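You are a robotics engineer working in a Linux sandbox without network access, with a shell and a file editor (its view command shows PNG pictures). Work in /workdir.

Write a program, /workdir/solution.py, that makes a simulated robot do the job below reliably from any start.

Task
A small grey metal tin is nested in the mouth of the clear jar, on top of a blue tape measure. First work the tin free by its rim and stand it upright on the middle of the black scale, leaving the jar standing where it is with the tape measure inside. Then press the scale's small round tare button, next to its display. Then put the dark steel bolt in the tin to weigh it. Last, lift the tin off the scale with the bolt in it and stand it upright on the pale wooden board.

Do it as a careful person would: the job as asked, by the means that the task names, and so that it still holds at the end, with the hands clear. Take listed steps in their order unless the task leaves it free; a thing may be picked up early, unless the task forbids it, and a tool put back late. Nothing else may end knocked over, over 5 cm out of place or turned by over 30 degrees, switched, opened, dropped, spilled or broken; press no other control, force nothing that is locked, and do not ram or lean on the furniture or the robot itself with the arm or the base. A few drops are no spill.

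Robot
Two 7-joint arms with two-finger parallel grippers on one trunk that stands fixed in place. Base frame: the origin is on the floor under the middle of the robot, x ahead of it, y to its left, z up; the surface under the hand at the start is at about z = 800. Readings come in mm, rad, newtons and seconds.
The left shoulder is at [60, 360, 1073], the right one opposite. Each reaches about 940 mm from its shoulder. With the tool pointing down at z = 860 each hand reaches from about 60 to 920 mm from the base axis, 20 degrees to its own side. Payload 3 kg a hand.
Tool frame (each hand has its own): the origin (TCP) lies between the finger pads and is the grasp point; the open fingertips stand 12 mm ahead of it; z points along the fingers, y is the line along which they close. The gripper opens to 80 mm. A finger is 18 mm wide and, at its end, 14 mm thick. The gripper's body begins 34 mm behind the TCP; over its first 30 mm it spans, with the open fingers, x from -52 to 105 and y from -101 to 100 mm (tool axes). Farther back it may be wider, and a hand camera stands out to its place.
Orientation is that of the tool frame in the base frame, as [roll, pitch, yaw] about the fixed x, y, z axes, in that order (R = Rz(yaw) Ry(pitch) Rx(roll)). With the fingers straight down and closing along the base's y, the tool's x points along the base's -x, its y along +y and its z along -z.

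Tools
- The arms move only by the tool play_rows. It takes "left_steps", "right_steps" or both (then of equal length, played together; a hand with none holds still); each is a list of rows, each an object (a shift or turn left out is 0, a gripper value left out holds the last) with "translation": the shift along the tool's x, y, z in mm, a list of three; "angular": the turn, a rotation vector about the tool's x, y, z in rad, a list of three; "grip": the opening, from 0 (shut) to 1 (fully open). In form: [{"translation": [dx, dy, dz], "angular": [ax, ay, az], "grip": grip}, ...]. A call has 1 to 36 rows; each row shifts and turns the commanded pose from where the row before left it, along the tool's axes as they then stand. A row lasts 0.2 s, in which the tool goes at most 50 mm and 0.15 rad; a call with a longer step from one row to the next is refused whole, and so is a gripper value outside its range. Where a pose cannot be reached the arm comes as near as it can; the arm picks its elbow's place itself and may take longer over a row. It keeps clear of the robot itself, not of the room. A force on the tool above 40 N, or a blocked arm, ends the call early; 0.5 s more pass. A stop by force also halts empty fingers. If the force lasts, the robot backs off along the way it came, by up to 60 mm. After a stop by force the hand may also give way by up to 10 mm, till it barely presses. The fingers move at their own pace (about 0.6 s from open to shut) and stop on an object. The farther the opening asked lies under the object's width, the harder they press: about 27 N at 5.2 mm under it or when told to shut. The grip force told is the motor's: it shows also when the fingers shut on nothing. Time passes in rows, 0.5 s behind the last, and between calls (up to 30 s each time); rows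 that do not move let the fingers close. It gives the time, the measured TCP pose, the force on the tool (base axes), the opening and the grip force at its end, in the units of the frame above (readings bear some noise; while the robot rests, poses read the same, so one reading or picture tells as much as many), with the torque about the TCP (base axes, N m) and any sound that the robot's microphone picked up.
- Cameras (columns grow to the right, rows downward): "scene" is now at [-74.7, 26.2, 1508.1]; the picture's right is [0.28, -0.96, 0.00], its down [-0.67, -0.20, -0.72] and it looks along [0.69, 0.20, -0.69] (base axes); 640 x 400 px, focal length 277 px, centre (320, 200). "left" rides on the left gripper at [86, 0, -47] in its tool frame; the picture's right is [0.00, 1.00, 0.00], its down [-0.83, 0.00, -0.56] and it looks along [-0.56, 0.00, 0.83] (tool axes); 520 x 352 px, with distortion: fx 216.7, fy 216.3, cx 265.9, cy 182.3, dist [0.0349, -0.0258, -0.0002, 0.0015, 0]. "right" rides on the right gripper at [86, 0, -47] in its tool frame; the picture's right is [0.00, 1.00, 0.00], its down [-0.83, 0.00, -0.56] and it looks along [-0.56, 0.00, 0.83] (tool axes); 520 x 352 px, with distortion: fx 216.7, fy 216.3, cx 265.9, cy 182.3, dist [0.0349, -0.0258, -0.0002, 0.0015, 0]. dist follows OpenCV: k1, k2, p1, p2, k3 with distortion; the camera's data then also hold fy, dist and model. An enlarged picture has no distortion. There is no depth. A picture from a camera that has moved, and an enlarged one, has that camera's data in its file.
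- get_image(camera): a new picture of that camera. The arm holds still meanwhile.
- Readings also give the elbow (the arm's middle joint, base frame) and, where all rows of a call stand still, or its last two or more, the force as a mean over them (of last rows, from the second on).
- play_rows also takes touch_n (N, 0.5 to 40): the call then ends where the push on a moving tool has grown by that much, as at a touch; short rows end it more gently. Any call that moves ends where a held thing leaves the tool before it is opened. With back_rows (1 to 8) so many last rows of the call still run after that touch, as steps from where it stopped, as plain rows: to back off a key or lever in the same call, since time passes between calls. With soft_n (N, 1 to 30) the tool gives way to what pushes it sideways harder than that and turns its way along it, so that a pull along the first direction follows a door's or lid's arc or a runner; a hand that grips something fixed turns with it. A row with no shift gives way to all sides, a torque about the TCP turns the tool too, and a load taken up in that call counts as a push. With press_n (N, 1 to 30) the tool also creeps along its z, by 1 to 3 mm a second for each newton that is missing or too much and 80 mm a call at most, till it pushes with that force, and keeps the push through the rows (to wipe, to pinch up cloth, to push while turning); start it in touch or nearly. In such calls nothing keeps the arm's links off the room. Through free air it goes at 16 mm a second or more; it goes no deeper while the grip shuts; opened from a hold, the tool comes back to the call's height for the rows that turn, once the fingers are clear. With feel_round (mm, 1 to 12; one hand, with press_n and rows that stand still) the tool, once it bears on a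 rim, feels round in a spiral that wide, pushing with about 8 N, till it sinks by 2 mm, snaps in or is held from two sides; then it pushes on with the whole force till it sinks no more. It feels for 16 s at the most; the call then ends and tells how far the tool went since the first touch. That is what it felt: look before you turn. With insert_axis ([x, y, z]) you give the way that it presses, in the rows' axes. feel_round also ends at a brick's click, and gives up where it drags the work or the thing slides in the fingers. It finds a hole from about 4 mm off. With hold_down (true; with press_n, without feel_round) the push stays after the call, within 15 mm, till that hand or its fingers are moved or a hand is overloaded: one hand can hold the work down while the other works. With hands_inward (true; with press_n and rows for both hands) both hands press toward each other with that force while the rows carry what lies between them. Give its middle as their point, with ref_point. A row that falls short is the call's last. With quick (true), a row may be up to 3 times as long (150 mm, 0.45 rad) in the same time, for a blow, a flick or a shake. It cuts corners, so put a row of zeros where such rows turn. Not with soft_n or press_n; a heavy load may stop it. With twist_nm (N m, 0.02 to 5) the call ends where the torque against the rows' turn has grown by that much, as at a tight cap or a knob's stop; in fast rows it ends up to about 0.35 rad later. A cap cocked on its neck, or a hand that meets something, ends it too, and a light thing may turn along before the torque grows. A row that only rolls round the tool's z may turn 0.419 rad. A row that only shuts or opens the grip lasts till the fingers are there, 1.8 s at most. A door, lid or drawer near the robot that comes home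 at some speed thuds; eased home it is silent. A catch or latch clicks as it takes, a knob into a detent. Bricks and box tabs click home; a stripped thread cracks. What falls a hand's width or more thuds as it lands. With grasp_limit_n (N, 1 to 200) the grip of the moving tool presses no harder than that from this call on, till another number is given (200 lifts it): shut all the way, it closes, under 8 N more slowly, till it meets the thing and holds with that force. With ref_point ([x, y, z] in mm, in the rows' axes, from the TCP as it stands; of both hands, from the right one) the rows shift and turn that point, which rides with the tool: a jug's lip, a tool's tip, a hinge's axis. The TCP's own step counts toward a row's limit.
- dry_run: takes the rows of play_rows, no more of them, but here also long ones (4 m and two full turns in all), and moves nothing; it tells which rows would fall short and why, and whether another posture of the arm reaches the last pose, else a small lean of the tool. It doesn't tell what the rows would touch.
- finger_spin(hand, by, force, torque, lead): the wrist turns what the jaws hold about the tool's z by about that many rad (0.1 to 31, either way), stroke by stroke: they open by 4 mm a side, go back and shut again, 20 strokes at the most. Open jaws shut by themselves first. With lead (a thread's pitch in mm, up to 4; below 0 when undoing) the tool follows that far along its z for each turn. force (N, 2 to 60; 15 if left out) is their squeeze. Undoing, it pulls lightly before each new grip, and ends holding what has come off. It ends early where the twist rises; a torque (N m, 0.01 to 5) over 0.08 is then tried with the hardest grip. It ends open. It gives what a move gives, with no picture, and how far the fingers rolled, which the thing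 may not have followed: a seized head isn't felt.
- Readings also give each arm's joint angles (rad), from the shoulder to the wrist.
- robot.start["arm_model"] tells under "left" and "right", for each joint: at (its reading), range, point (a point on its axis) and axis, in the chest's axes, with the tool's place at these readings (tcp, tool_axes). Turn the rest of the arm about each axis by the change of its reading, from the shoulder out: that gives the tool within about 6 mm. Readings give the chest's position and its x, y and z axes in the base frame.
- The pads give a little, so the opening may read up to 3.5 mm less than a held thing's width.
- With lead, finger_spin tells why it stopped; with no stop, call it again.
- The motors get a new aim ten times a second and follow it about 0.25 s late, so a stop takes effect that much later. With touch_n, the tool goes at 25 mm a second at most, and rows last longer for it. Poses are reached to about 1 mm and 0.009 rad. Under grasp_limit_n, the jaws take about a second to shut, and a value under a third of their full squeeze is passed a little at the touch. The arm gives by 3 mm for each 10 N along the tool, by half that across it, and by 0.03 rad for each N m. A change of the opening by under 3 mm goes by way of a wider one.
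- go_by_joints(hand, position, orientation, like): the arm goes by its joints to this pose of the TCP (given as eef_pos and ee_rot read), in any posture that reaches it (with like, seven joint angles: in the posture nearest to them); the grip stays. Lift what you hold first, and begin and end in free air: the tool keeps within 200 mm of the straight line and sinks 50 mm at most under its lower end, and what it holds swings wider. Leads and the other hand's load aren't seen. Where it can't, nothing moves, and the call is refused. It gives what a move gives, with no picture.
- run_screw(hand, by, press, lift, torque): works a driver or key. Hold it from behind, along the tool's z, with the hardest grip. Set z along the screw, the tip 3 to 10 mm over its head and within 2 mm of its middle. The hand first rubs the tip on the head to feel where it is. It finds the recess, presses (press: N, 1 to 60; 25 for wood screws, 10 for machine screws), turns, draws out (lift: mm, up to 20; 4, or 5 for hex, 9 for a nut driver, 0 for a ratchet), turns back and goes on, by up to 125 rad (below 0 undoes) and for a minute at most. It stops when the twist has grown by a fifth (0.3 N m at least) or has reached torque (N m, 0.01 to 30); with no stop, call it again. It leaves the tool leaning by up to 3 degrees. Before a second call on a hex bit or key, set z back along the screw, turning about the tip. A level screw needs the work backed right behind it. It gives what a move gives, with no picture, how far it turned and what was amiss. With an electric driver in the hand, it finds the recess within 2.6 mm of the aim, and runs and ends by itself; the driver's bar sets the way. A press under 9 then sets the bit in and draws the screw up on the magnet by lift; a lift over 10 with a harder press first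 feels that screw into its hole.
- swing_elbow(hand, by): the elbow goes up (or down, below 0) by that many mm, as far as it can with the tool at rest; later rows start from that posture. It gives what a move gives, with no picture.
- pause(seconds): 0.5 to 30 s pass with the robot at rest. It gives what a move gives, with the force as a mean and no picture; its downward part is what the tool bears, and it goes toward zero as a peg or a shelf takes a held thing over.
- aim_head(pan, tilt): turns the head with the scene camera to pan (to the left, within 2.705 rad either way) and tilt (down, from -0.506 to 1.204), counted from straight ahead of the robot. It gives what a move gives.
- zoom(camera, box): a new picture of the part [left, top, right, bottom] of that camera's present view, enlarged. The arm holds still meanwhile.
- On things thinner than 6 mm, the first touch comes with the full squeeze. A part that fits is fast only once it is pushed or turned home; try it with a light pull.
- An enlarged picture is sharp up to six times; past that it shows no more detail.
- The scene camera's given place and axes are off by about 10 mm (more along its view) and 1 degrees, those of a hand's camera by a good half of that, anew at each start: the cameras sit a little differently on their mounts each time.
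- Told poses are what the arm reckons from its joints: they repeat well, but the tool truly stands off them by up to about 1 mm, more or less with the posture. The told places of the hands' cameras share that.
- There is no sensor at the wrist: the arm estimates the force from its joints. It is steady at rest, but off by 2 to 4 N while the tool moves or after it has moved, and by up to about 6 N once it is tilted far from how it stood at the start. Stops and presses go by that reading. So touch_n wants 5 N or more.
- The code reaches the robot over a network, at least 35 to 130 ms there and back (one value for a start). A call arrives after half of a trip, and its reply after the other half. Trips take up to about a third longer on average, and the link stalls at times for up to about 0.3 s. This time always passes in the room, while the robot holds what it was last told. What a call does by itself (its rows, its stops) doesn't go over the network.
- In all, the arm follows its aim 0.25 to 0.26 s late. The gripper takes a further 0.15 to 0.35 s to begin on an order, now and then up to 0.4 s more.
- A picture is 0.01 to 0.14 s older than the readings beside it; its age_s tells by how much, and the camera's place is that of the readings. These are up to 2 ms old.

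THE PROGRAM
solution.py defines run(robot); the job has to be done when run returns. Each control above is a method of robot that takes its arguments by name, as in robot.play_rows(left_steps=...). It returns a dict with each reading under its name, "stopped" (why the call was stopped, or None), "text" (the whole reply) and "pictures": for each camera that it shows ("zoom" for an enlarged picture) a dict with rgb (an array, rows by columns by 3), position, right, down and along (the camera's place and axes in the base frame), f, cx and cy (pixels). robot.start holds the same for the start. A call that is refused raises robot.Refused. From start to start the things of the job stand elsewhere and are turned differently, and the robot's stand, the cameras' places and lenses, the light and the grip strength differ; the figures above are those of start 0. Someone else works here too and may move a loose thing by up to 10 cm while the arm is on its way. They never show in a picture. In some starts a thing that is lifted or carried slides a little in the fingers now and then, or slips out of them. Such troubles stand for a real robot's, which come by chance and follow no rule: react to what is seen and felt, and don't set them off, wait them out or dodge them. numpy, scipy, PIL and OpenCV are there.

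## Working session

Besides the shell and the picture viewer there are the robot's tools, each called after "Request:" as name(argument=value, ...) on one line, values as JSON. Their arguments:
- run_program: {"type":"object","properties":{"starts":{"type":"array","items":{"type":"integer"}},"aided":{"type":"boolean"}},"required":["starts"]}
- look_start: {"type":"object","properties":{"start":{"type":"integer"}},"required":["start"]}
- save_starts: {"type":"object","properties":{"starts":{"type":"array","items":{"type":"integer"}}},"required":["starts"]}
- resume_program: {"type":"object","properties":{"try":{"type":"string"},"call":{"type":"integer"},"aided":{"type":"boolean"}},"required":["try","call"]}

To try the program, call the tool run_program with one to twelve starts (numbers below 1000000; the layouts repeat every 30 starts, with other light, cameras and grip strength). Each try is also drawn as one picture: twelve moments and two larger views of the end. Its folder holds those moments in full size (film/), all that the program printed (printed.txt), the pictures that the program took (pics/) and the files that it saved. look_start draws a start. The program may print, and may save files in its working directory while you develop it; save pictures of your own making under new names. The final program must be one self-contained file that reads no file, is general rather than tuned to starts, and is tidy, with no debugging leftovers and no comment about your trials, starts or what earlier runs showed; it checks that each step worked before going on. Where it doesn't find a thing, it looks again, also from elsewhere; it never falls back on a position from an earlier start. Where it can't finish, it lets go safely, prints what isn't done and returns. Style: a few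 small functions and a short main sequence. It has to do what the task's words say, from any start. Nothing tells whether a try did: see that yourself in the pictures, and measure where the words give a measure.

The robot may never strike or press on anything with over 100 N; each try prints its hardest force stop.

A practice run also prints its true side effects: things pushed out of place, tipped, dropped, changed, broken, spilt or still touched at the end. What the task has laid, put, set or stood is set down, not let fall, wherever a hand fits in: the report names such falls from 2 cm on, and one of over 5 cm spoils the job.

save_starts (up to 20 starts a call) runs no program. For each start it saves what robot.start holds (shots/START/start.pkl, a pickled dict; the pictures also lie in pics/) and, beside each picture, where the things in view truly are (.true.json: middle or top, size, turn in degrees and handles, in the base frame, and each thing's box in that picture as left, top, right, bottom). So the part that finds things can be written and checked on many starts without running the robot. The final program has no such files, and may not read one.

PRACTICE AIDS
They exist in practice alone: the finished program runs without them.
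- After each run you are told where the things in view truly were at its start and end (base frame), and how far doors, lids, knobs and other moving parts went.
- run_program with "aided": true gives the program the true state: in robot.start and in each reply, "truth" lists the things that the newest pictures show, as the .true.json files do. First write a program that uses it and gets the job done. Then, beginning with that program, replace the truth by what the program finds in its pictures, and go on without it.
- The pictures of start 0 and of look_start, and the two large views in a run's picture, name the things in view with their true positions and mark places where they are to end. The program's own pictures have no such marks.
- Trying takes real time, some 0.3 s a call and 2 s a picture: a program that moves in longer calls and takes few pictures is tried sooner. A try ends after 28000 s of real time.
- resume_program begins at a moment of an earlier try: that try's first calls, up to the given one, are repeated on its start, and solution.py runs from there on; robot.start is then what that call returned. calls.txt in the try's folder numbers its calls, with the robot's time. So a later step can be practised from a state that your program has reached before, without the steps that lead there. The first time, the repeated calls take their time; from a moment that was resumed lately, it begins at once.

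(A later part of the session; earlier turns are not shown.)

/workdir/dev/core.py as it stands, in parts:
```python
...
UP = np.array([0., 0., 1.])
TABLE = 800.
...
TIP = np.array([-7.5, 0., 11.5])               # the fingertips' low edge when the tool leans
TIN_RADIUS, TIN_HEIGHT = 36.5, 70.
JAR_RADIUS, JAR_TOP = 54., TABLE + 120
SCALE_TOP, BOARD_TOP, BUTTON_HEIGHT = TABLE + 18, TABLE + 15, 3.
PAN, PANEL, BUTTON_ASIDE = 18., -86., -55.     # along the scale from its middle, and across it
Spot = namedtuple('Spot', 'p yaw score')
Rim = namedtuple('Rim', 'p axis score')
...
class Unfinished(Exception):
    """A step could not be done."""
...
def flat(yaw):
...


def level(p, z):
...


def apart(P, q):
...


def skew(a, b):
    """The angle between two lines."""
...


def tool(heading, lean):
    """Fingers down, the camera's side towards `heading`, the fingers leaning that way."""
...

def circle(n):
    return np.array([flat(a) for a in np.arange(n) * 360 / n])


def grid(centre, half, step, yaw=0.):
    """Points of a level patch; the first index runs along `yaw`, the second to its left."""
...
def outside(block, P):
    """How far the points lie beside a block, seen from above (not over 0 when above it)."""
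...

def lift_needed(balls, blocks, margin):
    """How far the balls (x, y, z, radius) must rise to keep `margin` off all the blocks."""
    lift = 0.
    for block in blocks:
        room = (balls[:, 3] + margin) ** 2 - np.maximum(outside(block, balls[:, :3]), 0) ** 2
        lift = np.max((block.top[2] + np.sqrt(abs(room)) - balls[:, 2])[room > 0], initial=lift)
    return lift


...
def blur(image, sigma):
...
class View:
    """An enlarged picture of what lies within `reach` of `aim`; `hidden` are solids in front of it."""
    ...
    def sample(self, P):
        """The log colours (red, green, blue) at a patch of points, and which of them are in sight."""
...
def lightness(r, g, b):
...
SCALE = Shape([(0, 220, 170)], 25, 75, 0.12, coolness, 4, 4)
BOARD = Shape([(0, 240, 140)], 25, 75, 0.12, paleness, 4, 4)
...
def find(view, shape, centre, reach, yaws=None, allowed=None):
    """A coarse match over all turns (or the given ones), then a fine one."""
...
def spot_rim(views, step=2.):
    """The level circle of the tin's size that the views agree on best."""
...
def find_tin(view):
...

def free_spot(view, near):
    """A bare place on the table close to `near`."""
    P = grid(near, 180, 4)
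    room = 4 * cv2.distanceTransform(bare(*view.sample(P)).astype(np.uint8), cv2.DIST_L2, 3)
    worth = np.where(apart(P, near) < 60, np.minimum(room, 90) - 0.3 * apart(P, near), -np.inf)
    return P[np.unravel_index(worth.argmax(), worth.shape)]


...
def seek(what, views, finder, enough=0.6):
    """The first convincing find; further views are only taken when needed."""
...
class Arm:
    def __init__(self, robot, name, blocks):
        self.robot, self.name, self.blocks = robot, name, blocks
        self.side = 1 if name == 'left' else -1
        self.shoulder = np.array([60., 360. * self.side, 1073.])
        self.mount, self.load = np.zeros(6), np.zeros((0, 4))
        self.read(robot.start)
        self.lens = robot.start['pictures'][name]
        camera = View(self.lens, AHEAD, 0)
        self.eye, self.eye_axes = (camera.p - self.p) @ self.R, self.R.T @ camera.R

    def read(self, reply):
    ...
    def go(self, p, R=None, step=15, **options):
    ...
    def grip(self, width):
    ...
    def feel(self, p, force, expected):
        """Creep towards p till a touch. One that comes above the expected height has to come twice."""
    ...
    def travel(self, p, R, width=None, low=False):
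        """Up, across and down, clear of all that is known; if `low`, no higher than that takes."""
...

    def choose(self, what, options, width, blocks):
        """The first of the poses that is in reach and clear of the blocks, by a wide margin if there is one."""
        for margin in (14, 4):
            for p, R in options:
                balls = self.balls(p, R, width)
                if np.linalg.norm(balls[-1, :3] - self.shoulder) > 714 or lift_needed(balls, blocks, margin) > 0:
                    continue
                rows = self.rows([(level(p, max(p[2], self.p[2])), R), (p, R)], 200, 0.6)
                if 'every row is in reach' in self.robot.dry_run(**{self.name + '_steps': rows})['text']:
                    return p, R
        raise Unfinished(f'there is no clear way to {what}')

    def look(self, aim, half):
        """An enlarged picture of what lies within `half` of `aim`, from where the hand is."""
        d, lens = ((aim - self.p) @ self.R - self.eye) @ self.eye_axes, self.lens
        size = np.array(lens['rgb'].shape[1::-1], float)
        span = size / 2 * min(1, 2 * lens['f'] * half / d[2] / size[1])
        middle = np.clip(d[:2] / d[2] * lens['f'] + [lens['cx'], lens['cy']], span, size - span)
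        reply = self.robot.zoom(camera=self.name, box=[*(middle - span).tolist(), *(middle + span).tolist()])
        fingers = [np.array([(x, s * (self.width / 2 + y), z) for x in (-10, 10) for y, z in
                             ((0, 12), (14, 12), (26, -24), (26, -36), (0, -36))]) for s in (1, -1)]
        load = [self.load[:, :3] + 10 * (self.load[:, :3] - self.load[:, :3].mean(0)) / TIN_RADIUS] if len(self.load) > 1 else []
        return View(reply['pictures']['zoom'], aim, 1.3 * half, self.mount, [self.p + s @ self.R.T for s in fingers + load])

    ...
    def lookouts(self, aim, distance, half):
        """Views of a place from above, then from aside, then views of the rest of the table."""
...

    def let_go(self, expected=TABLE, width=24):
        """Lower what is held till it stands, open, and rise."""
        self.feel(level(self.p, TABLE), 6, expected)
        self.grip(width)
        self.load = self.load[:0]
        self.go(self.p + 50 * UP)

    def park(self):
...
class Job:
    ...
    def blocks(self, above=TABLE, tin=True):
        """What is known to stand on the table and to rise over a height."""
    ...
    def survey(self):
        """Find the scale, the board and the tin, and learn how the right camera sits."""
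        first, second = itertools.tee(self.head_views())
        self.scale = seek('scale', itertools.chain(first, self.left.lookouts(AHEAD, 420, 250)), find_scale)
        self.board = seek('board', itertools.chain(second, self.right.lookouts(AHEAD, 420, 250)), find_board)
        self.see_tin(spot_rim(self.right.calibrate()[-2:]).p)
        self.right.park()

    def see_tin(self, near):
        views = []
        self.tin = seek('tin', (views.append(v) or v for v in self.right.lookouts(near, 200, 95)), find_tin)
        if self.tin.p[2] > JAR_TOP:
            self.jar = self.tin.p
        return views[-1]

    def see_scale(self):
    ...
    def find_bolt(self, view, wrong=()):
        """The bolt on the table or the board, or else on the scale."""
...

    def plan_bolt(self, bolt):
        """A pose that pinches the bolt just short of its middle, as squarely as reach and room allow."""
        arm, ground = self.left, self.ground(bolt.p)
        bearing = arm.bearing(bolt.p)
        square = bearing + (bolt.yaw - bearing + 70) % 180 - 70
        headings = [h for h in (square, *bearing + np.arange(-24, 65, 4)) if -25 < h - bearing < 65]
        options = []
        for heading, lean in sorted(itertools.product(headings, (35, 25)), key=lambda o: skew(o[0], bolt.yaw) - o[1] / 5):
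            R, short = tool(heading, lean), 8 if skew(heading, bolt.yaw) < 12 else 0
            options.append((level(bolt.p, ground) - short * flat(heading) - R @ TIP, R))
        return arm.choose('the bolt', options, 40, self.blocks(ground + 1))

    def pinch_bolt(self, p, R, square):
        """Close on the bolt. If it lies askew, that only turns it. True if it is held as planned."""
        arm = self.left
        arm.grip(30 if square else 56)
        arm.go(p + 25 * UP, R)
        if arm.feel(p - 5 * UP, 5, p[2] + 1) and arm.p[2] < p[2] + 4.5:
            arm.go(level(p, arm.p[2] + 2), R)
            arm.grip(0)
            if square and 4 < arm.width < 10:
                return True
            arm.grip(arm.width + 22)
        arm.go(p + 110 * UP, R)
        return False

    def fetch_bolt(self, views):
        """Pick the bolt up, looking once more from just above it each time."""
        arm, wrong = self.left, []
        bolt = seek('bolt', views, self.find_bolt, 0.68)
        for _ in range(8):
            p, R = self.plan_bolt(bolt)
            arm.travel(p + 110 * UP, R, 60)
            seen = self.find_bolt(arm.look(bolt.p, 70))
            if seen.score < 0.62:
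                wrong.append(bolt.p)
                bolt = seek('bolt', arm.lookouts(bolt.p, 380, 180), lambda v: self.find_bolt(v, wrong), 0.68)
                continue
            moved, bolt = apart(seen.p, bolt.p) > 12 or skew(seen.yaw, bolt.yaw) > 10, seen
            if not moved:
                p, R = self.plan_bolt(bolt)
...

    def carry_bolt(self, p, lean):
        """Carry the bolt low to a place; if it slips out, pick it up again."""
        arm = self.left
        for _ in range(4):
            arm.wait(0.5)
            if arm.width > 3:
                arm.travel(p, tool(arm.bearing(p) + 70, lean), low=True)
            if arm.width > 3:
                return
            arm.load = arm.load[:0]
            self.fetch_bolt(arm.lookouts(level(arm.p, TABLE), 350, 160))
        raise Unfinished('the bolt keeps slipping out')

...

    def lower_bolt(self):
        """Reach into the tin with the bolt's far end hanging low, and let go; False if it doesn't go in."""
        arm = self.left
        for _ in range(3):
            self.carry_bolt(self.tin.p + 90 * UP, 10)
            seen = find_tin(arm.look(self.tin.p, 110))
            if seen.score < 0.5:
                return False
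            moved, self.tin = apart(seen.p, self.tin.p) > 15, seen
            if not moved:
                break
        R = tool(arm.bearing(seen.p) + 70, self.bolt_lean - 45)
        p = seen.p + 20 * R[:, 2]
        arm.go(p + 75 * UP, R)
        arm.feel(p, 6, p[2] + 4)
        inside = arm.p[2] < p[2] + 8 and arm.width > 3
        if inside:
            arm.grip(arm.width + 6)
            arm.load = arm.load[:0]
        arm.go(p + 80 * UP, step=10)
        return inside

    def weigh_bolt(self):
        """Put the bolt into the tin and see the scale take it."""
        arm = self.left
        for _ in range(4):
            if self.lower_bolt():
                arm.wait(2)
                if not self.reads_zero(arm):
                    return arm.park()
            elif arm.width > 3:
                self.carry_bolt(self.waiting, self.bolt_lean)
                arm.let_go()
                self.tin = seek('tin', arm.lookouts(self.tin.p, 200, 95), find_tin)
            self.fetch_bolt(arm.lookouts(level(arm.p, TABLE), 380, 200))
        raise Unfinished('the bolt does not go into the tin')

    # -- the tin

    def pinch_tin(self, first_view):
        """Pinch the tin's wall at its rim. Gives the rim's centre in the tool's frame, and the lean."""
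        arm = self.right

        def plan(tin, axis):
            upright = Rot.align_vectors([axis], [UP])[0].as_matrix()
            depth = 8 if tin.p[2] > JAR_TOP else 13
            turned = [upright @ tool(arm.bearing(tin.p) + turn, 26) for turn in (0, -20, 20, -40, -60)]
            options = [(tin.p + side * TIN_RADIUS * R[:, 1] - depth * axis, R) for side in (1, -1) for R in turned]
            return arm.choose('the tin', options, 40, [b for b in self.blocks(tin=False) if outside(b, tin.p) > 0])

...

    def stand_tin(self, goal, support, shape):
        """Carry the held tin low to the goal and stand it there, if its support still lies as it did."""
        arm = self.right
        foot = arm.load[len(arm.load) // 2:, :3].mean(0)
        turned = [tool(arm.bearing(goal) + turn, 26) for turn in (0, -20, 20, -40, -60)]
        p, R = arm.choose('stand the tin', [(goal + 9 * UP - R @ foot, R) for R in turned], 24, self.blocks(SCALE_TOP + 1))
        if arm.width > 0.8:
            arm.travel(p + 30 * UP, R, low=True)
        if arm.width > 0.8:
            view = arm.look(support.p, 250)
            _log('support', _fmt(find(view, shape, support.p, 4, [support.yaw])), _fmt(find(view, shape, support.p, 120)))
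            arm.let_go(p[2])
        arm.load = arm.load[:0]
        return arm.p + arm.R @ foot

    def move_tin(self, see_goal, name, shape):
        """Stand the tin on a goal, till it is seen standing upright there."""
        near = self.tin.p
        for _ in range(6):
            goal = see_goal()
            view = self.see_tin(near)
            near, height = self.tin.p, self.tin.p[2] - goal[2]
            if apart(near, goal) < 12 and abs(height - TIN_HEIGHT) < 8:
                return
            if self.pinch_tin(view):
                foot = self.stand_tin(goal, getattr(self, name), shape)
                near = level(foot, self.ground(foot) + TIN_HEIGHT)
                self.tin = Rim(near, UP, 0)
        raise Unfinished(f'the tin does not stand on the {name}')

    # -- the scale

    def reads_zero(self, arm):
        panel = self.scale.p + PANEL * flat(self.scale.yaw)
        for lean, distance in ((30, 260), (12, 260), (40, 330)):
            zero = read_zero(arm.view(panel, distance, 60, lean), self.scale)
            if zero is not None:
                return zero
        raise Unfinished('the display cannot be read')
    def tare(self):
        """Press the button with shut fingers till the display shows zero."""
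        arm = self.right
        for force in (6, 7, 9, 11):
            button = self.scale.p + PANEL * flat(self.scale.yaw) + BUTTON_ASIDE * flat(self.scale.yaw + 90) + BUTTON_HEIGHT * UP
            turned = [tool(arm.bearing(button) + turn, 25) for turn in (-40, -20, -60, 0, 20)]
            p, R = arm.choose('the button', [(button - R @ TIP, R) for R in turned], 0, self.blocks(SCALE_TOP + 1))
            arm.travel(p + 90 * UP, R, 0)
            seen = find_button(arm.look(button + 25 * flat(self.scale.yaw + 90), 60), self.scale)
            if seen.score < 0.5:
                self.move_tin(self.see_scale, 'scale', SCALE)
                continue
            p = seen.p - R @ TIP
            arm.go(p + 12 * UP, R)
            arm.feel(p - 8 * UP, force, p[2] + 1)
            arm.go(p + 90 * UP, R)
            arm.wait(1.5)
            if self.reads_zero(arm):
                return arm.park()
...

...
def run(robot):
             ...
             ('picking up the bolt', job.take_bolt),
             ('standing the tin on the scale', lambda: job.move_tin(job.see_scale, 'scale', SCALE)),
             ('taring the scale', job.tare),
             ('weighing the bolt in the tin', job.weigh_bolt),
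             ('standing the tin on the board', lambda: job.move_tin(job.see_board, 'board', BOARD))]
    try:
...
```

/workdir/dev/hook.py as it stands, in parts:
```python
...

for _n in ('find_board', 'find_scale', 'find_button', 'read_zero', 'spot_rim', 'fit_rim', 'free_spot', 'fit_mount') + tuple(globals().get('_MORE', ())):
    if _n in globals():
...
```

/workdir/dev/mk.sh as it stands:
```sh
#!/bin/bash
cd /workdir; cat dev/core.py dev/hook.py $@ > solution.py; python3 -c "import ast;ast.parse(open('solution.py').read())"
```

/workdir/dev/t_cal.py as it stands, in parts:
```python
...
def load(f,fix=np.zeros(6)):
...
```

```bash
cd /workdir; cp dev/core.py dev/core_v1.py; python3 - <<'EOF'
s=open('/workdir/dev/core.py').read()
def rep(a,b,n=1):
    global s
    assert s.count(a)==n,(a,s.count(a))
    s=s.replace(a,b)
def between(a,b,new):
    global s
    i=s.index(a); j=s.index(b,i)
    s=s[:i]+new+s[j:]

rep('''def lift_needed(balls, blocks, margin):
    """How far the balls (x, y, z, radius) must rise to keep `margin` off all the blocks."""
''','''def clearance(balls, blocks):
    """The narrowest gap between the balls (x, y, z, radius) and the blocks."""
    gaps = [np.hypot(np.maximum(outside(block, balls[:, :3]), 0), np.maximum(balls[:, 2] - block.top[2], 0)) for block in blocks]
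    return np.min([gap - balls[:, 3] for gap in gaps], initial=np.inf)


def lift_needed(balls, blocks, margin):
    """How far the balls must rise to keep `margin` off all the blocks."""
''')
rep('''def free_spot(view, near):''','''def holds_bolt(view, tin):
    """Whether a dark bar lies across the tin's floor."""
    for yaw in range(0, 180, 8):
        light = cv2.blur(lightness(*view.sample(grid(tin.p - (TIN_HEIGHT - 7) * UP, (13, 25), 1, yaw))[0]), (3, 3))
        valley = np.minimum(light[:, :-16], light[:, 16:]) - light[:, 8:-8]
        if np.median(valley, axis=0).max() > 0.14:
            return True
    return False


def free_spot(view, near):''')
between('    def choose(self','    def look(self','''    def choose(self, what, options, width, blocks):
        """The cheapest of the options (cost, place, turn) that is in reach; passing close to a block costs too."""
        rated = []
        for cost, p, R in options:
            balls = self.balls(p, R, width)
            gap = clearance(balls, blocks)
            if gap > 2 and np.linalg.norm(balls[-1, :3] - self.shoulder) < 714:
                rated.append((cost + 2 * max(14 - gap, 0), p, R))
        for _, p, R in sorted(rated, key=lambda option: option[0]):
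            rows = self.rows([(level(p, max(p[2], self.p[2])), R), (p, R)], 200, 0.6)
            if 'every row is in reach' in self.robot.dry_run(**{self.name + '_steps': rows})['text']:
                return p, R
        raise Unfinished(f'there is no clear way to {what}')

''')
rep('''    def let_go(self, expected=TABLE, width=24):
        """Lower what is held till it stands, open, and rise."""
        self.feel(level(self.p, TABLE), 6, expected)
        self.grip(width)
''','''    def let_go(self, expected=TABLE):
        """Lower what is held till it stands, open, and rise."""
        self.feel(level(self.p, TABLE), 6, expected)
        self.grip(self.width + 20)
''')
rep('''def circle(n):''','''def lean_of(R):
    return np.degrees(np.arcsin(R[2, 0]))


def circle(n):''')
between('    def plan_bolt(self','    def carry_bolt(self','''    def plan_bolt(self, bolt):
        """A pose that pinches the bolt just short of its middle, as squarely as reach and room allow."""
        arm, ground, options = self.left, self.ground(bolt.p), []
        bearing = arm.bearing(bolt.p)
        for lean, cost, widest in ((35, 0, 65), (25, 3, 65), (-18, 70, 270), (-8, 70, 270)):
            for heading in bolt.yaw + np.arange(-540, 360, 4):
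                if -25 < heading - bearing < widest:
                    R, short = tool(heading, lean), 8 if skew(heading, bolt.yaw) < 12 and lean > 0 else 0
                    p = level(bolt.p, ground) - short * flat(heading) - R @ (TIP * [np.sign(lean), 1, 1])
                    options.append((cost + skew(heading, bolt.yaw), p, R))
        return arm.choose('the bolt', options, 40, self.blocks(ground + 1))

    def pinch_bolt(self, bolt):
        """Close on the bolt. True if it is held squarely; otherwise it is left lying more handily."""
        arm, (p, R) = self.left, self.plan_bolt(bolt)
        square = skew(arm.heading(R), bolt.yaw) < 12
        arm.grip(30 if square else 56)
        arm.go(p + 25 * UP, R)
        if arm.feel(p - 5 * UP, 5, p[2] + 1) and arm.p[2] < p[2] + 4.5:
            arm.go(level(p, arm.p[2] + 2), R)
            arm.grip(0)
            arm.load, self.bolt_lean = np.array([[0., 0., 8., 30.]]), lean_of(R)
            if square and self.bolt_lean > 0 and 4 < arm.width < 10:
                return True
            if arm.width > (10 if self.bolt_lean > 0 else 4):
                return self.lay_bolt_aside()
            arm.grip(arm.width + 22)
            arm.load = arm.load[:0]
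        arm.go(p + 110 * UP, R)
        return False

    def lay_bolt_aside(self):
        arm = self.left
        arm.travel(self.waiting, tool(arm.bearing(self.waiting) + 50, self.bolt_lean), low=True)
        arm.let_go(TABLE + 20)

    def fetch_bolt(self, views):
        """Pick the bolt up, looking once more from just above it each time."""
        arm, wrong = self.left, []
        bolt = seek('bolt', views, self.find_bolt, 0.68)
        for _ in range(12):
            p, R = self.plan_bolt(bolt)
            arm.travel(p + 110 * UP, R, 60)
            seen = self.find_bolt(arm.look(bolt.p, 70))
            if seen.score < 0.62:
                wrong.append(bolt.p)
                bolt = seek('bolt', arm.lookouts(bolt.p, 380, 180), lambda view: self.find_bolt(view, wrong), 0.68)
            elif apart(seen.p, bolt.p) > 12 or skew(seen.yaw, bolt.yaw) > 10:
                bolt = seen
            elif self.pinch_bolt(seen):
                return
            else:
                bolt = Spot(level(arm.p, seen.p[2]), arm.heading(arm.R), 0)
        raise Unfinished('the bolt cannot be gripped')

''')
between('    def lower_bolt(self','    # -- the tin','''    def lower_bolt(self):
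        """Reach into the tin with the bolt's far end hanging low, and let go if it went in."""
        arm = self.left
        for _ in range(3):
            self.carry_bolt(self.tin.p + 90 * UP, 10)
            seen = find_tin(arm.look(self.tin.p, 110))
            if seen.score < 0.5:
                return
            moved, self.tin = apart(seen.p, self.tin.p) > 15, seen
            if not moved:
                break
        R = tool(arm.bearing(seen.p) + 70, self.bolt_lean - 45)
        p = seen.p + 20 * R[:, 2]
        arm.go(p + 75 * UP, R)
        arm.feel(p, 6, p[2] + 4)
        if arm.p[2] < p[2] + 8 or arm.width < 3:
            arm.grip(arm.width + 6)
            arm.load = arm.load[:0]
        arm.go(p + 80 * UP, step=10)

    def weigh_bolt(self):
        """Put the bolt into the tin, till it is seen lying there."""
        arm = self.left
        for _ in range(4):
            self.lower_bolt()
            if len(arm.load):
                self.lay_bolt_aside()
            near = level(arm.p, TABLE)
            if holds_bolt(self.see_tin(arm, self.tin.p), self.tin):
                return arm.park()
            self.fetch_bolt(arm.lookouts(near, 380, 200))
        raise Unfinished('the bolt does not go into the tin')

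''')
rep('''    def see_tin(self, near):
        views = []
        self.tin = seek('tin', (views.append(v) or v for v in self.right.lookouts(near, 200, 95)), find_tin)
        if self.tin.p[2] > JAR_TOP:
            self.jar = self.tin.p
        return views[-1]
''','''    def see_tin(self, arm, near):
        """Find the tin; gives the view that showed it."""
        self.tin = seek('tin', arm.lookouts(near, 200, 95), find_tin)
        if self.tin.p[2] > JAR_TOP:
            self.jar = self.tin.p
        return arm.sight
''')
rep("self.see_tin(spot_rim(","self.see_tin(self.right, spot_rim(")
rep("view = self.see_tin(near)","view = self.see_tin(self.right, near)")
rep("        return View(reply['pictures']['zoom'], aim, 1.3 * half, self.mount, [self.p + s @ self.R.T for s in fingers + load])",
    "        self.sight = View(reply['pictures']['zoom'], aim, 1.3 * half, self.mount, [self.p + s @ self.R.T for s in fingers + load])\n        return self.sight")
rep("self.mount, self.load = np.zeros(6), np.zeros((0, 4))","self.mount, self.load, self.sight = np.zeros(6), np.zeros((0, 4)), None")
rep('''            turned = [upright @ tool(arm.bearing(tin.p) + turn, 26) for turn in (0, -20, 20, -40, -60)]
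            options = [(tin.p + side * TIN_RADIUS * R[:, 1] - depth * axis, R) for side in (1, -1) for R in turned]
''','''            turned = [(cost, upright @ R) for cost, R in arm.turns(tin.p, 0)]
            options = [(cost - 10 * side, tin.p + side * TIN_RADIUS * R[:, 1] - depth * axis, R) for side in (1, -1) for cost, R in turned]
''')
rep('''    def choose(self''','''    def turns(self, p, best):
        """Ways to turn the leaning hand over a place, with a cost that grows away from the best turn."""
        return [(abs(turn - best) / 4, tool(self.bearing(p) + turn, 26)) for turn in range(-60, 21, 20)]

    def choose(self''')
between('    def stand_tin(self','    # -- the scale','''    def stand_tin(self, name, shape, along):
        """Carry the held tin low to its place on the scale or board, see that this is still there, and stand it."""
        arm = self.right
        foot = arm.load[len(arm.load) // 2:, :3].mean(0)
        for _ in range(3):
            support = getattr(self, name)
            goal = support.p + along * flat(support.yaw) + 9 * UP
            p, R = arm.choose(name, [(cost, goal - R @ foot, R) for cost, R in arm.turns(goal, 0)], 24, self.blocks(SCALE_TOP + 1))
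            arm.travel(p + 30 * UP, R, low=True)
            seen = find(arm.look(support.p, 250), shape, support.p, 120, support.yaw + np.arange(-88, 89, shape.turn))
            if arm.width < 0.8 or seen.score < 0.45 or apart(seen.p, support.p) < 10:
                break
            setattr(self, name, seen)
        if arm.width > 0.8:
            arm.let_go(p[2])
        arm.load = arm.load[:0]
        return arm.p + arm.R @ foot

    def move_tin(self, see_goal, name, shape, along):
        """Stand the tin on a goal, till it is seen standing upright there."""
        near = self.tin.p
        for _ in range(6):
            goal = see_goal()
            view = self.see_tin(self.right, near)
            near, height = self.tin.p, self.tin.p[2] - goal[2]
            if apart(near, goal) < 12 and abs(height - TIN_HEIGHT) < 8:
                return view
            if self.pinch_tin(view):
                foot = self.stand_tin(name, shape, along)
                near = level(foot, self.ground(foot) + TIN_HEIGHT)
                self.tin = Rim(near, UP, 0)
        raise Unfinished(f'the tin does not stand on the {name}')

    def tin_to_scale(self):
        self.move_tin(self.see_scale, 'scale', SCALE, PAN)

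    def tin_to_board(self):
        if not holds_bolt(self.move_tin(self.see_board, 'board', BOARD, 0), self.tin):
            raise Unfinished('the bolt is not seen in the tin')

''')
rep('''            turned = [tool(arm.bearing(button) + turn, 25) for turn in (-40, -20, -60, 0, 20)]
            p, R = arm.choose('the button', [(button - R @ TIP, R) for R in turned], 0, self.blocks(SCALE_TOP + 1))
''','''            options = [(cost, button - R @ TIP, R) for cost, R in arm.turns(button, -40)]
            p, R = arm.choose('the button', options, 0, self.blocks(SCALE_TOP + 1))
''')
rep("                self.move_tin(self.see_scale, 'scale', SCALE)\n                continue","                self.tin_to_scale()\n                continue")
rep("lambda: job.move_tin(job.see_scale, 'scale', SCALE)","job.tin_to_scale")
rep("lambda: job.move_tin(job.see_board, 'board', BOARD)","job.tin_to_board")
open('/workdir/dev/core.py','w').write(s)
h=open('/workdir/dev/hook.py').read()
h=h.replace("'free_spot', 'fit_mount')","'free_spot', 'fit_mount', 'holds_bolt')")
open('/workdir/dev/hook.py','w').write(h)
EOF
cat > dev/t10.py <<'EOF'
# planner coverage for the bolt, offline
import sys,pickle
sys.path.insert(0,'/workdir/dev')
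from core import *
class Fake:
    start=pickle.load(open('/workdir/shots/0/start.pkl','rb'))
    def dry_run(self,**k): return {'text':'every row is in reach'}
for dx,dy in [(-50,0),(0,0),(50,0),(0,-50)]:
    j=Job(Fake()); o=np.array([dx,dy,0.])
    j.scale=Spot(np.array([650,160,818.])+o,0,1); j.board=Spot(np.array([600,-150,815.])+o,90,1); j.jar=np.array([809,-122,941.])+o; j.tin=Rim(j.jar,UP,1)
    print('stand',dx,dy)
    for y in range(220,-81,-20):
        row=''
        for x in range(700,961,20):
            worst=0; neg=0; none=0
            p=np.array([x,y,805.])+o
            if min(outside(b,p) for b in j.blocks())<12: row+='   #  '; continue
            for yaw in (0,45,90,135):
                try:
                    q,R=j.plan_bolt(Spot(p,yaw,1)); worst=max(worst,skew(j.left.heading(R),yaw)); neg+=lean_of(R)<0
                except Unfinished: none+=1
            row+=f' X{none}   ' if none else f' {worst:3.0f}{"n" if neg else " "} '
        print(f'{y:4d}',row)
EOF
time python3 dev/t10.py
```

```text
stand -50 0
 220    #     #     #     #    68    40    40    36    36    36    36    36    40    52  
 200    #     #     #     #    68    40    40    40    40    40    40    40    44    56  
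 180    #     #     #     #    68    40    40    40    40    40    40    40    48    56  
 160    #     #     #     #    68    44    44    44    40    40    40    40    52    52  
 140    #     #     #     #    68    44    44    44    44    44    44    44    52    52  
 120    #     #     #     #    68    48    44    44    44    44    44    48    52    52  
 100    #     #     #     #    68    48    48    48    48    44    44    48    48    60  
  80    #     #     #     #    44    44    44    48    48    48    48    48    48   X3   
  60   72n   72n   68n   68    44    44    44    44    44    44    48    48    48   X4   
  40   40n   40    40    40    40    44    44    44    44    44    44    44    60   X4   
  20   36    36    40    40    52    60    40n   44    44    44    44    44   X4    X4   
   0   36    48    48    48    60    72    80    84    88    88    88    88   X4    X4   
 -20   64    36    52    80    72    60n   84    84   X3    X4    X4    X4    X4    X4   
 -40   48    36n   44n  X4    X4    X4    X4    X4    X4    X4    X4    X4    X4    X4   
 -60   48    64   X4    X4    X4      #     #   X4    X4    X4    X4    X4    X4    X4   
 -80   64    68n  X4      #     #     #     #     #   X4    X4    X4    X4    X4    X4   
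stand 0 0
 220    #     #     #     #    68    36    36    36    36    36    48    56    80   X4   
 200    #     #     #     #    68    40    40    40    40    40    52    56   X3    X4   
 180    #     #     #     #    68    40    40    40    40    44    56    56   X3    X4   
 160    #     #     #     #    68    44    40    40    40    48    52    52   X4    X4   
 140    #     #     #     #    68    44    44    44    44    52    52    60   X4    X4   
 120    #     #     #     #    68    44    44    44    44    52    52   X3    X4    X4   
 100    #     #     #     #    68    48    44    44    48    48    48   X4    X4    X4   
  80    #     #     #     #    44    48    48    48    48    48    52   X4    X4    X4   
  60   72n   72n   68n   68    44    44    44    44    48    48   X2    X4    X4    X4   
  40   40    40    40    44    44    44    44    44    44    44   X4    X4    X4    X4   
  20   40    40    40    40    52    60    68    76    80    80   X4    X4    X4    X4   
   0   36    48    48    48    60    72    80    88    88   X4    X4    X4    X4    X4   
 -20   64    36    52    80    72    72    84    88   X3    X4    X4    X4    X4    X4   
 -40   48    36n   44n  X4    X4    X4    X4    X4    X4    X4    X4    X4    X4    X4   
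 -60   48    64   X4    X4    X4      #     #   X4    X4    X4    X4    X4    X4    X4   
 -80   60    68n  X4      #     #     #     #     #   X4    X4    X4    X4    X4    X4   
stand 50 0
 220    #     #     #     #    68    36    36    40    52    56   X4    X4    X4    X4   
 200    #     #     #     #    68    40    40    44    56    60   X4    X4    X4    X4   
 180    #     #     #     #    68    40    40    48    56    64   X4    X4    X4    X4   
 160    #     #     #     #    68    40    48    52    52   X3    X4    X4    X4    X4   
 140    #     #     #     #    68    44    52    52    52   X3    X4    X4    X4    X4   
 120    #     #     #     #    68    44    52    52    52   X4    X4    X4    X4    X4   
 100    #     #     #     #    68    48    48    48    60   X4    X4    X4    X4    X4   
  80    #     #     #     #    48    48    48    48   X3    X4    X4    X4    X4    X4   
  60   72n   72n   68n   68    44    48    48    48   X4    X4    X4    X4    X4    X4   
  40   44    44    44    44    44    48    52    60   X4    X4    X4    X4    X4    X4   
  20   40    40    44    44    52    60    68   X4    X4    X4    X4    X4    X4    X4   
   0   40    48    48    48    60    72    80   X4    X4    X4    X4    X4    X4    X4   
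 -20   64    40    52    80    72    72   X3    X4    X4    X4    X4    X4    X4    X4   
 -40   48    80    80   X4    X4    X4    X4    X4    X4    X4    X4    X4    X4    X4   
 -60   48    64   X4    X4    X4      #     #   X4    X4    X4    X4    X4    X4    X4   
 -80   60    68n  X4      #     #     #     #     #   X4    X4    X4    X4    X4    X4   
stand 0 -50
 220    #     #     #     #    68    40    40    40    40    44    56    56   X4    X4   
 200    #     #     #     #    68    44    44    44    40    48    52    56   X4    X4   
 180    #     #     #     #    68    44    44    44    44    52    52    68   X4    X4   
 160    #     #     #     #    68    44    44    44    48    52    52   X3    X4    X4   
 140    #     #     #     #    68    48    48    48    48    48    48   X4    X4    X4   
 120    #     #     #     #    68    44    48    48    48    48    60   X4    X4    X4   
 100    #     #     #     #    68    44    44    44    44    48   X3    X4    X4    X4   
  80    #     #     #     #    44    44    44    44    44    48   X4    X4    X4    X4   
  60   72n   72n   68n   84    40    40    44    44    44   X2    X4    X4    X4    X4   
  40   36n   36n   40n   40    40    40    52    56    64   X4    X4    X4    X4    X4   
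  20   36    36    36    40    52    60    68    76    80   X4    X4    X4    X4    X4   
   0   36    48    48    48    60    72    80    84   X4    X4    X4    X4    X4    X4   
 -20   64    36    52    80    72    72    84   X3    X4    X4    X4    X4    X4    X4   
 -40   48    36n   80   X4    X4    X4    X4    X4    X4    X4    X4    X4    X4    X4   
 -60   48    64   X4    X4    X4      #     #   X4    X4    X4    X4    X4    X4    X4   
 -80   64    68n  X4      #     #     #     #     #   X4    X4    X4    X4    X4    X4   
real	2m2.092s
user	2m1.281s
sys	0m0.102s
```

```bash
cd /workdir; cat > dev/t11.py <<'EOF'
import sys,pickle,json
sys.path.insert(0,'/workdir/dev')
from core import *
class Fake:
    start=pickle.load(open('/workdir/shots/0/start.pkl','rb'))
    def dry_run(self,**k): return {'text':'every row is in reach'}
rng=np.random.default_rng(0)
for s in range(30):
    T={}
    for c in ('scene','left','right'):
        T.update({t['name']:t for t in json.load(open(f'/workdir/shots/{s}/pics/000_{c}.true.json'))['things']})
    j=Job(Fake()); o=np.array(T['kitchen scale']['centre'])-[650,160,809]
    j.scale=Spot(np.array([650,160,818.])+o,0,1); j.board=Spot(level(T['cage base board']['centre'],815),T['cage base board']['yaw'],1)
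    b=level(T['bolt']['centre'],805); yaw=T['bolt']['yaw']+90; out=[]
    for k in range(6):
        j.jar=np.array([809,-122,941.])+o+(k>0)*rng.normal(0,2.5,3); j.tin=Rim(j.jar,UP,1)
        p=b+(k>0)*rng.normal(0,2.5,3)*[1,1,0]
        try:
            q,R=j.plan_bolt(Spot(p,yaw,1)); a=j.left
            out.append(f"s{skew(a.heading(R),yaw):2.0f} l{lean_of(R):3.0f} h{a.heading(R)-a.bearing(p):4.0f} c{clearance(a.balls(q,R,40),j.blocks(801)):3.0f}")
        except Unfinished: out.append('NONE')
    print(s,b[:2]-o[:2],' | '.join(out))
EOF
python3 dev/t11.py
```

```text
0 [856.  78.] s44 l 35 h  59 c 18 | s44 l 35 h  59 c 16 | s44 l 35 h  59 c 17 | s48 l 35 h  55 c 21 | s44 l 35 h  59 c 17 | s44 l 35 h  58 c 18
1 [799.  66.] s32 l 25 h  64 c  5 | s32 l 25 h  64 c  4 | s32 l 25 h  64 c  4 | s32 l 25 h  64 c  6 | s32 l 25 h  64 c  4 | s32 l 25 h  64 c  3
2 [873. 115.] s 0 l 35 h  11 c 18 | s 0 l 35 h  11 c 17 | s 0 l 35 h  11 c 21 | s 0 l 35 h  11 c 17 | s 0 l 35 h  11 c 16 | s 0 l 35 h  12 c 16
3 [844.  73.] s20 l 35 h -22 c 16 | s20 l 35 h -22 c 17 | s20 l 35 h -22 c 13 | s20 l 35 h -22 c 14 | s20 l 35 h -22 c 18 | s20 l 35 h -22 c 17
4 [808. 192.] s16 l 25 h  62 c 10 | s16 l 25 h  62 c  9 | s16 l 25 h  62 c  6 | s16 l 25 h  62 c 10 | s16 l 25 h  61 c 10 | s16 l 25 h  62 c 12
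5 [890. 100.] s 0 l 35 h  15 c 27 | s 0 l 35 h  16 c 27 | s 0 l 35 h  16 c 27 | s 0 l 35 h  16 c 27 | s 0 l 35 h  16 c 27 | s 0 l 35 h  15 c 27
6 [849.  23.] s12 l 35 h -24 c 21 | s12 l 35 h -24 c 24 | s12 l 35 h -24 c 18 | s12 l 35 h -23 c 21 | s12 l 35 h -24 c 20 | s12 l 35 h -24 c 19Traceback (most recent call last):
  File "/workdir/dev/t11.py", line 12, in <module>
    j=Job(Fake()); o=np.array(T['kitchen scale']['centre'])-[650,160,809]
                              ~^^^^^^^^^^^^^^^^^
KeyError: 'kitchen scale'
```

```bash
cd /workdir; sed -i "s/o=np.array(T\['kitchen scale'\]\['centre'\])-\[650,160,809\]/o=np.array(T['small tin']['centre'])-[809,-126,906]/" dev/t11.py; python3 dev/t11.py 2>&1 | cut -c1-130
```

```text
0 [856.  78.] s44 l 35 h  59 c 18 | s44 l 35 h  59 c 16 | s44 l 35 h  59 c 17 | s48 l 35 h  55 c 21 | s44 l 35 h  59 c 17 | s44 l 
1 [799.  66.] s32 l 25 h  64 c  5 | s32 l 25 h  64 c  4 | s32 l 25 h  64 c  4 | s32 l 25 h  64 c  6 | s32 l 25 h  64 c  4 | s32 l 
2 [873. 115.] s 0 l 35 h  11 c 18 | s 0 l 35 h  11 c 17 | s 0 l 35 h  11 c 21 | s 0 l 35 h  11 c 17 | s 0 l 35 h  11 c 16 | s 0 l 
3 [844.  73.] s20 l 35 h -22 c 16 | s20 l 35 h -22 c 17 | s20 l 35 h -22 c 13 | s20 l 35 h -22 c 14 | s20 l 35 h -22 c 18 | s20 l 
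4 [808. 192.] s16 l 25 h  62 c 10 | s16 l 25 h  62 c  9 | s16 l 25 h  62 c  6 | s16 l 25 h  62 c 10 | s16 l 25 h  61 c 10 | s16 l 
5 [890. 100.] s 0 l 35 h  15 c 27 | s 0 l 35 h  16 c 27 | s 0 l 35 h  16 c 27 | s 0 l 35 h  16 c 27 | s 0 l 35 h  16 c 27 | s 0 l 
6 [849.  23.] s12 l 35 h -24 c 21 | s12 l 35 h -24 c 24 | s12 l 35 h -24 c 18 | s12 l 35 h -23 c 21 | s12 l 35 h -24 c 20 | s12 l 
7 [853. 173.] s 8 l 35 h  49 c 14 | s 8 l 35 h  49 c 13 | s 8 l 35 h  49 c 14 | s12 l 35 h  45 c 15 | s16 l 35 h  40 c 18 | s 8 l 
8 [841. 136.] s 0 l 25 h -19 c 18 | s 0 l 25 h -19 c 19 | s 0 l 25 h -19 c 15 | s 0 l 25 h -19 c 19 | s 0 l 25 h -19 c 19 | s 0 l 
9 [898. 106.] s52 l 35 h -21 c 32 | s52 l 35 h -21 c 32 | s48 l 35 h -25 c 35 | s52 l 35 h -21 c 32 | s52 l 35 h -21 c 32 | s52 l 
10 [851.  80.] s44 l 35 h -22 c 21 | s44 l 35 h -22 c 23 | s44 l 35 h -22 c 20 | s44 l 35 h -21 c 18 | s44 l 35 h -21 c 20 | s44 l
11 [822.  51.] s24 l 35 h  65 c 13 | s24 l 25 h  65 c 17 | s24 l 35 h  65 c 13 | s24 l 35 h  65 c 13 | s24 l 35 h  64 c 13 | s24 l
12 [800.  63.] s 0 l 25 h  22 c 14 | s 0 l 25 h  21 c 15 | s 0 l 25 h  22 c 14 | s 0 l 25 h  22 c 13 | s 0 l 25 h  22 c 15 | s 0 l
13 [899. 153.] s28 l 35 h -24 c 35 | s28 l 35 h -24 c 34 | s28 l 35 h -24 c 34 | s28 l 35 h -24 c 34 | s28 l 35 h -24 c 35 | s28 l
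14 [877. 122.] s24 l 35 h  63 c 27 | s24 l 35 h  63 c 27 | s24 l 35 h  63 c 27 | s24 l 35 h  63 c 26 | s24 l 35 h  63 c 28 | s24 l
15 [769.  36.] s 0 l 35 h  30 c  2 | s12 l 25 h  18 c  4 | s 0 l 35 h  30 c  3 | s 0 l 35 h  30 c  2 | s12 l 25 h  18 c  4 | s 0 l
16 [822. 107.] s44 l 25 h  62 c 17 | s44 l 25 h  62 c 17 | s44 l 25 h  62 c 16 | s44 l 25 h  62 c 17 | s44 l 25 h  61 c 17 | s44 l
17 [862. 200.] s24 l 35 h -24 c 23 | s24 l 35 h -24 c 23 | s24 l 35 h -24 c 20 | s24 l 35 h -24 c 23 | s24 l 35 h -24 c 22 | s24 l
18 [911. 179.] s44 l 35 h  44 c 53 | s40 l 35 h  48 c 57 | s40 l 35 h  48 c 54 | s44 l 35 h  44 c 53 | s44 l 35 h  44 c 53 | s40 l
19 [806.  76.] s 0 l 25 h  25 c 13 | s 0 l 25 h  24 c 13 | s 0 l 25 h  25 c 13 | s 0 l 25 h  25 c 13 | s 0 l 25 h  24 c 13 | s 0 l
20 [855. 138.] s32 l 35 h -24 c 16 | s32 l 35 h -24 c 15 | s32 l 35 h -24 c 16 | s32 l 35 h -24 c 17 | s32 l 35 h -24 c 15 | s32 l
21 [809. 196.] s24 l 25 h -22 c 13 | s24 l 25 h -22 c 13 | s24 l 25 h -22 c 13 | s24 l 25 h -22 c 13 | s24 l 25 h -22 c 13 | s24 l
22 [846. 143.] s28 l 35 h  64 c 13 | s28 l 35 h  64 c 13 | s28 l 35 h  65 c 13 | s28 l 35 h  64 c 13 | s28 l 35 h  64 c 13 | s28 l
23 [849.  59.] s44 l 35 h  43 c 19 | s44 l 35 h  43 c 16 | s44 l 35 h  43 c 17 | s40 l 35 h  47 c 22 | s44 l 35 h  43 c 18 | s40 l
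24 [913. 128.] s44 l 35 h  64 c 54 | s44 l 35 h  64 c 50 | s44 l 35 h  64 c 52 | s44 l 35 h  64 c 55 | s44 l 35 h  64 c 53 | s44 l
25 [801. -19.] s 8 l 35 h  -9 c  2 | s 8 l 35 h  -9 c  3 | s 8 l 35 h  -9 c  4 | s 0 l-18 h 163 c  4 | s16 l 35 h  -1 c  2 | s 8 l
26 [864. 122.] s44 l 35 h  59 c 20 | s44 l 35 h  60 c 19 | s44 l 35 h  60 c 20 | s44 l 35 h  60 c 20 | s44 l 35 h  60 c 20 | s40 l
27 [818.  16.] s56 l 25 h -23 c 18 | s60 l 25 h -18 c 15 | s56 l 25 h -23 c 17 | s56 l 25 h -22 c 19 | s56 l 25 h -23 c 17 | s56 l
28 [835. 156.] s 0 l 25 h  63 c 17 | s 0 l 25 h  63 c 17 | s 0 l 25 h  63 c 17 | s 0 l 25 h  63 c 17 | s 0 l 25 h  63 c 17 | s 0 l
29 [795.  90.] s 4 l 25 h -24 c  2 | s12 l 25 h -16 c  5 | s12 l 25 h -15 c  5 | s12 l 25 h -16 c  5 | s 4 l 25 h -24 c  2 | s12 l
```

```bash
cd /workdir; sed -i 's/rated.append((cost + 2 \* max(14 - gap, 0), p, R))/rated.append((cost + max(14 - gap, 0) ** 2 \/ 4, p, R))/' dev/core.py; grep -n "rated.append" dev/core.py; dev/mk.sh
```

```text
466:                rated.append((cost + max(14 - gap, 0) ** 2 / 4, p, R))
```

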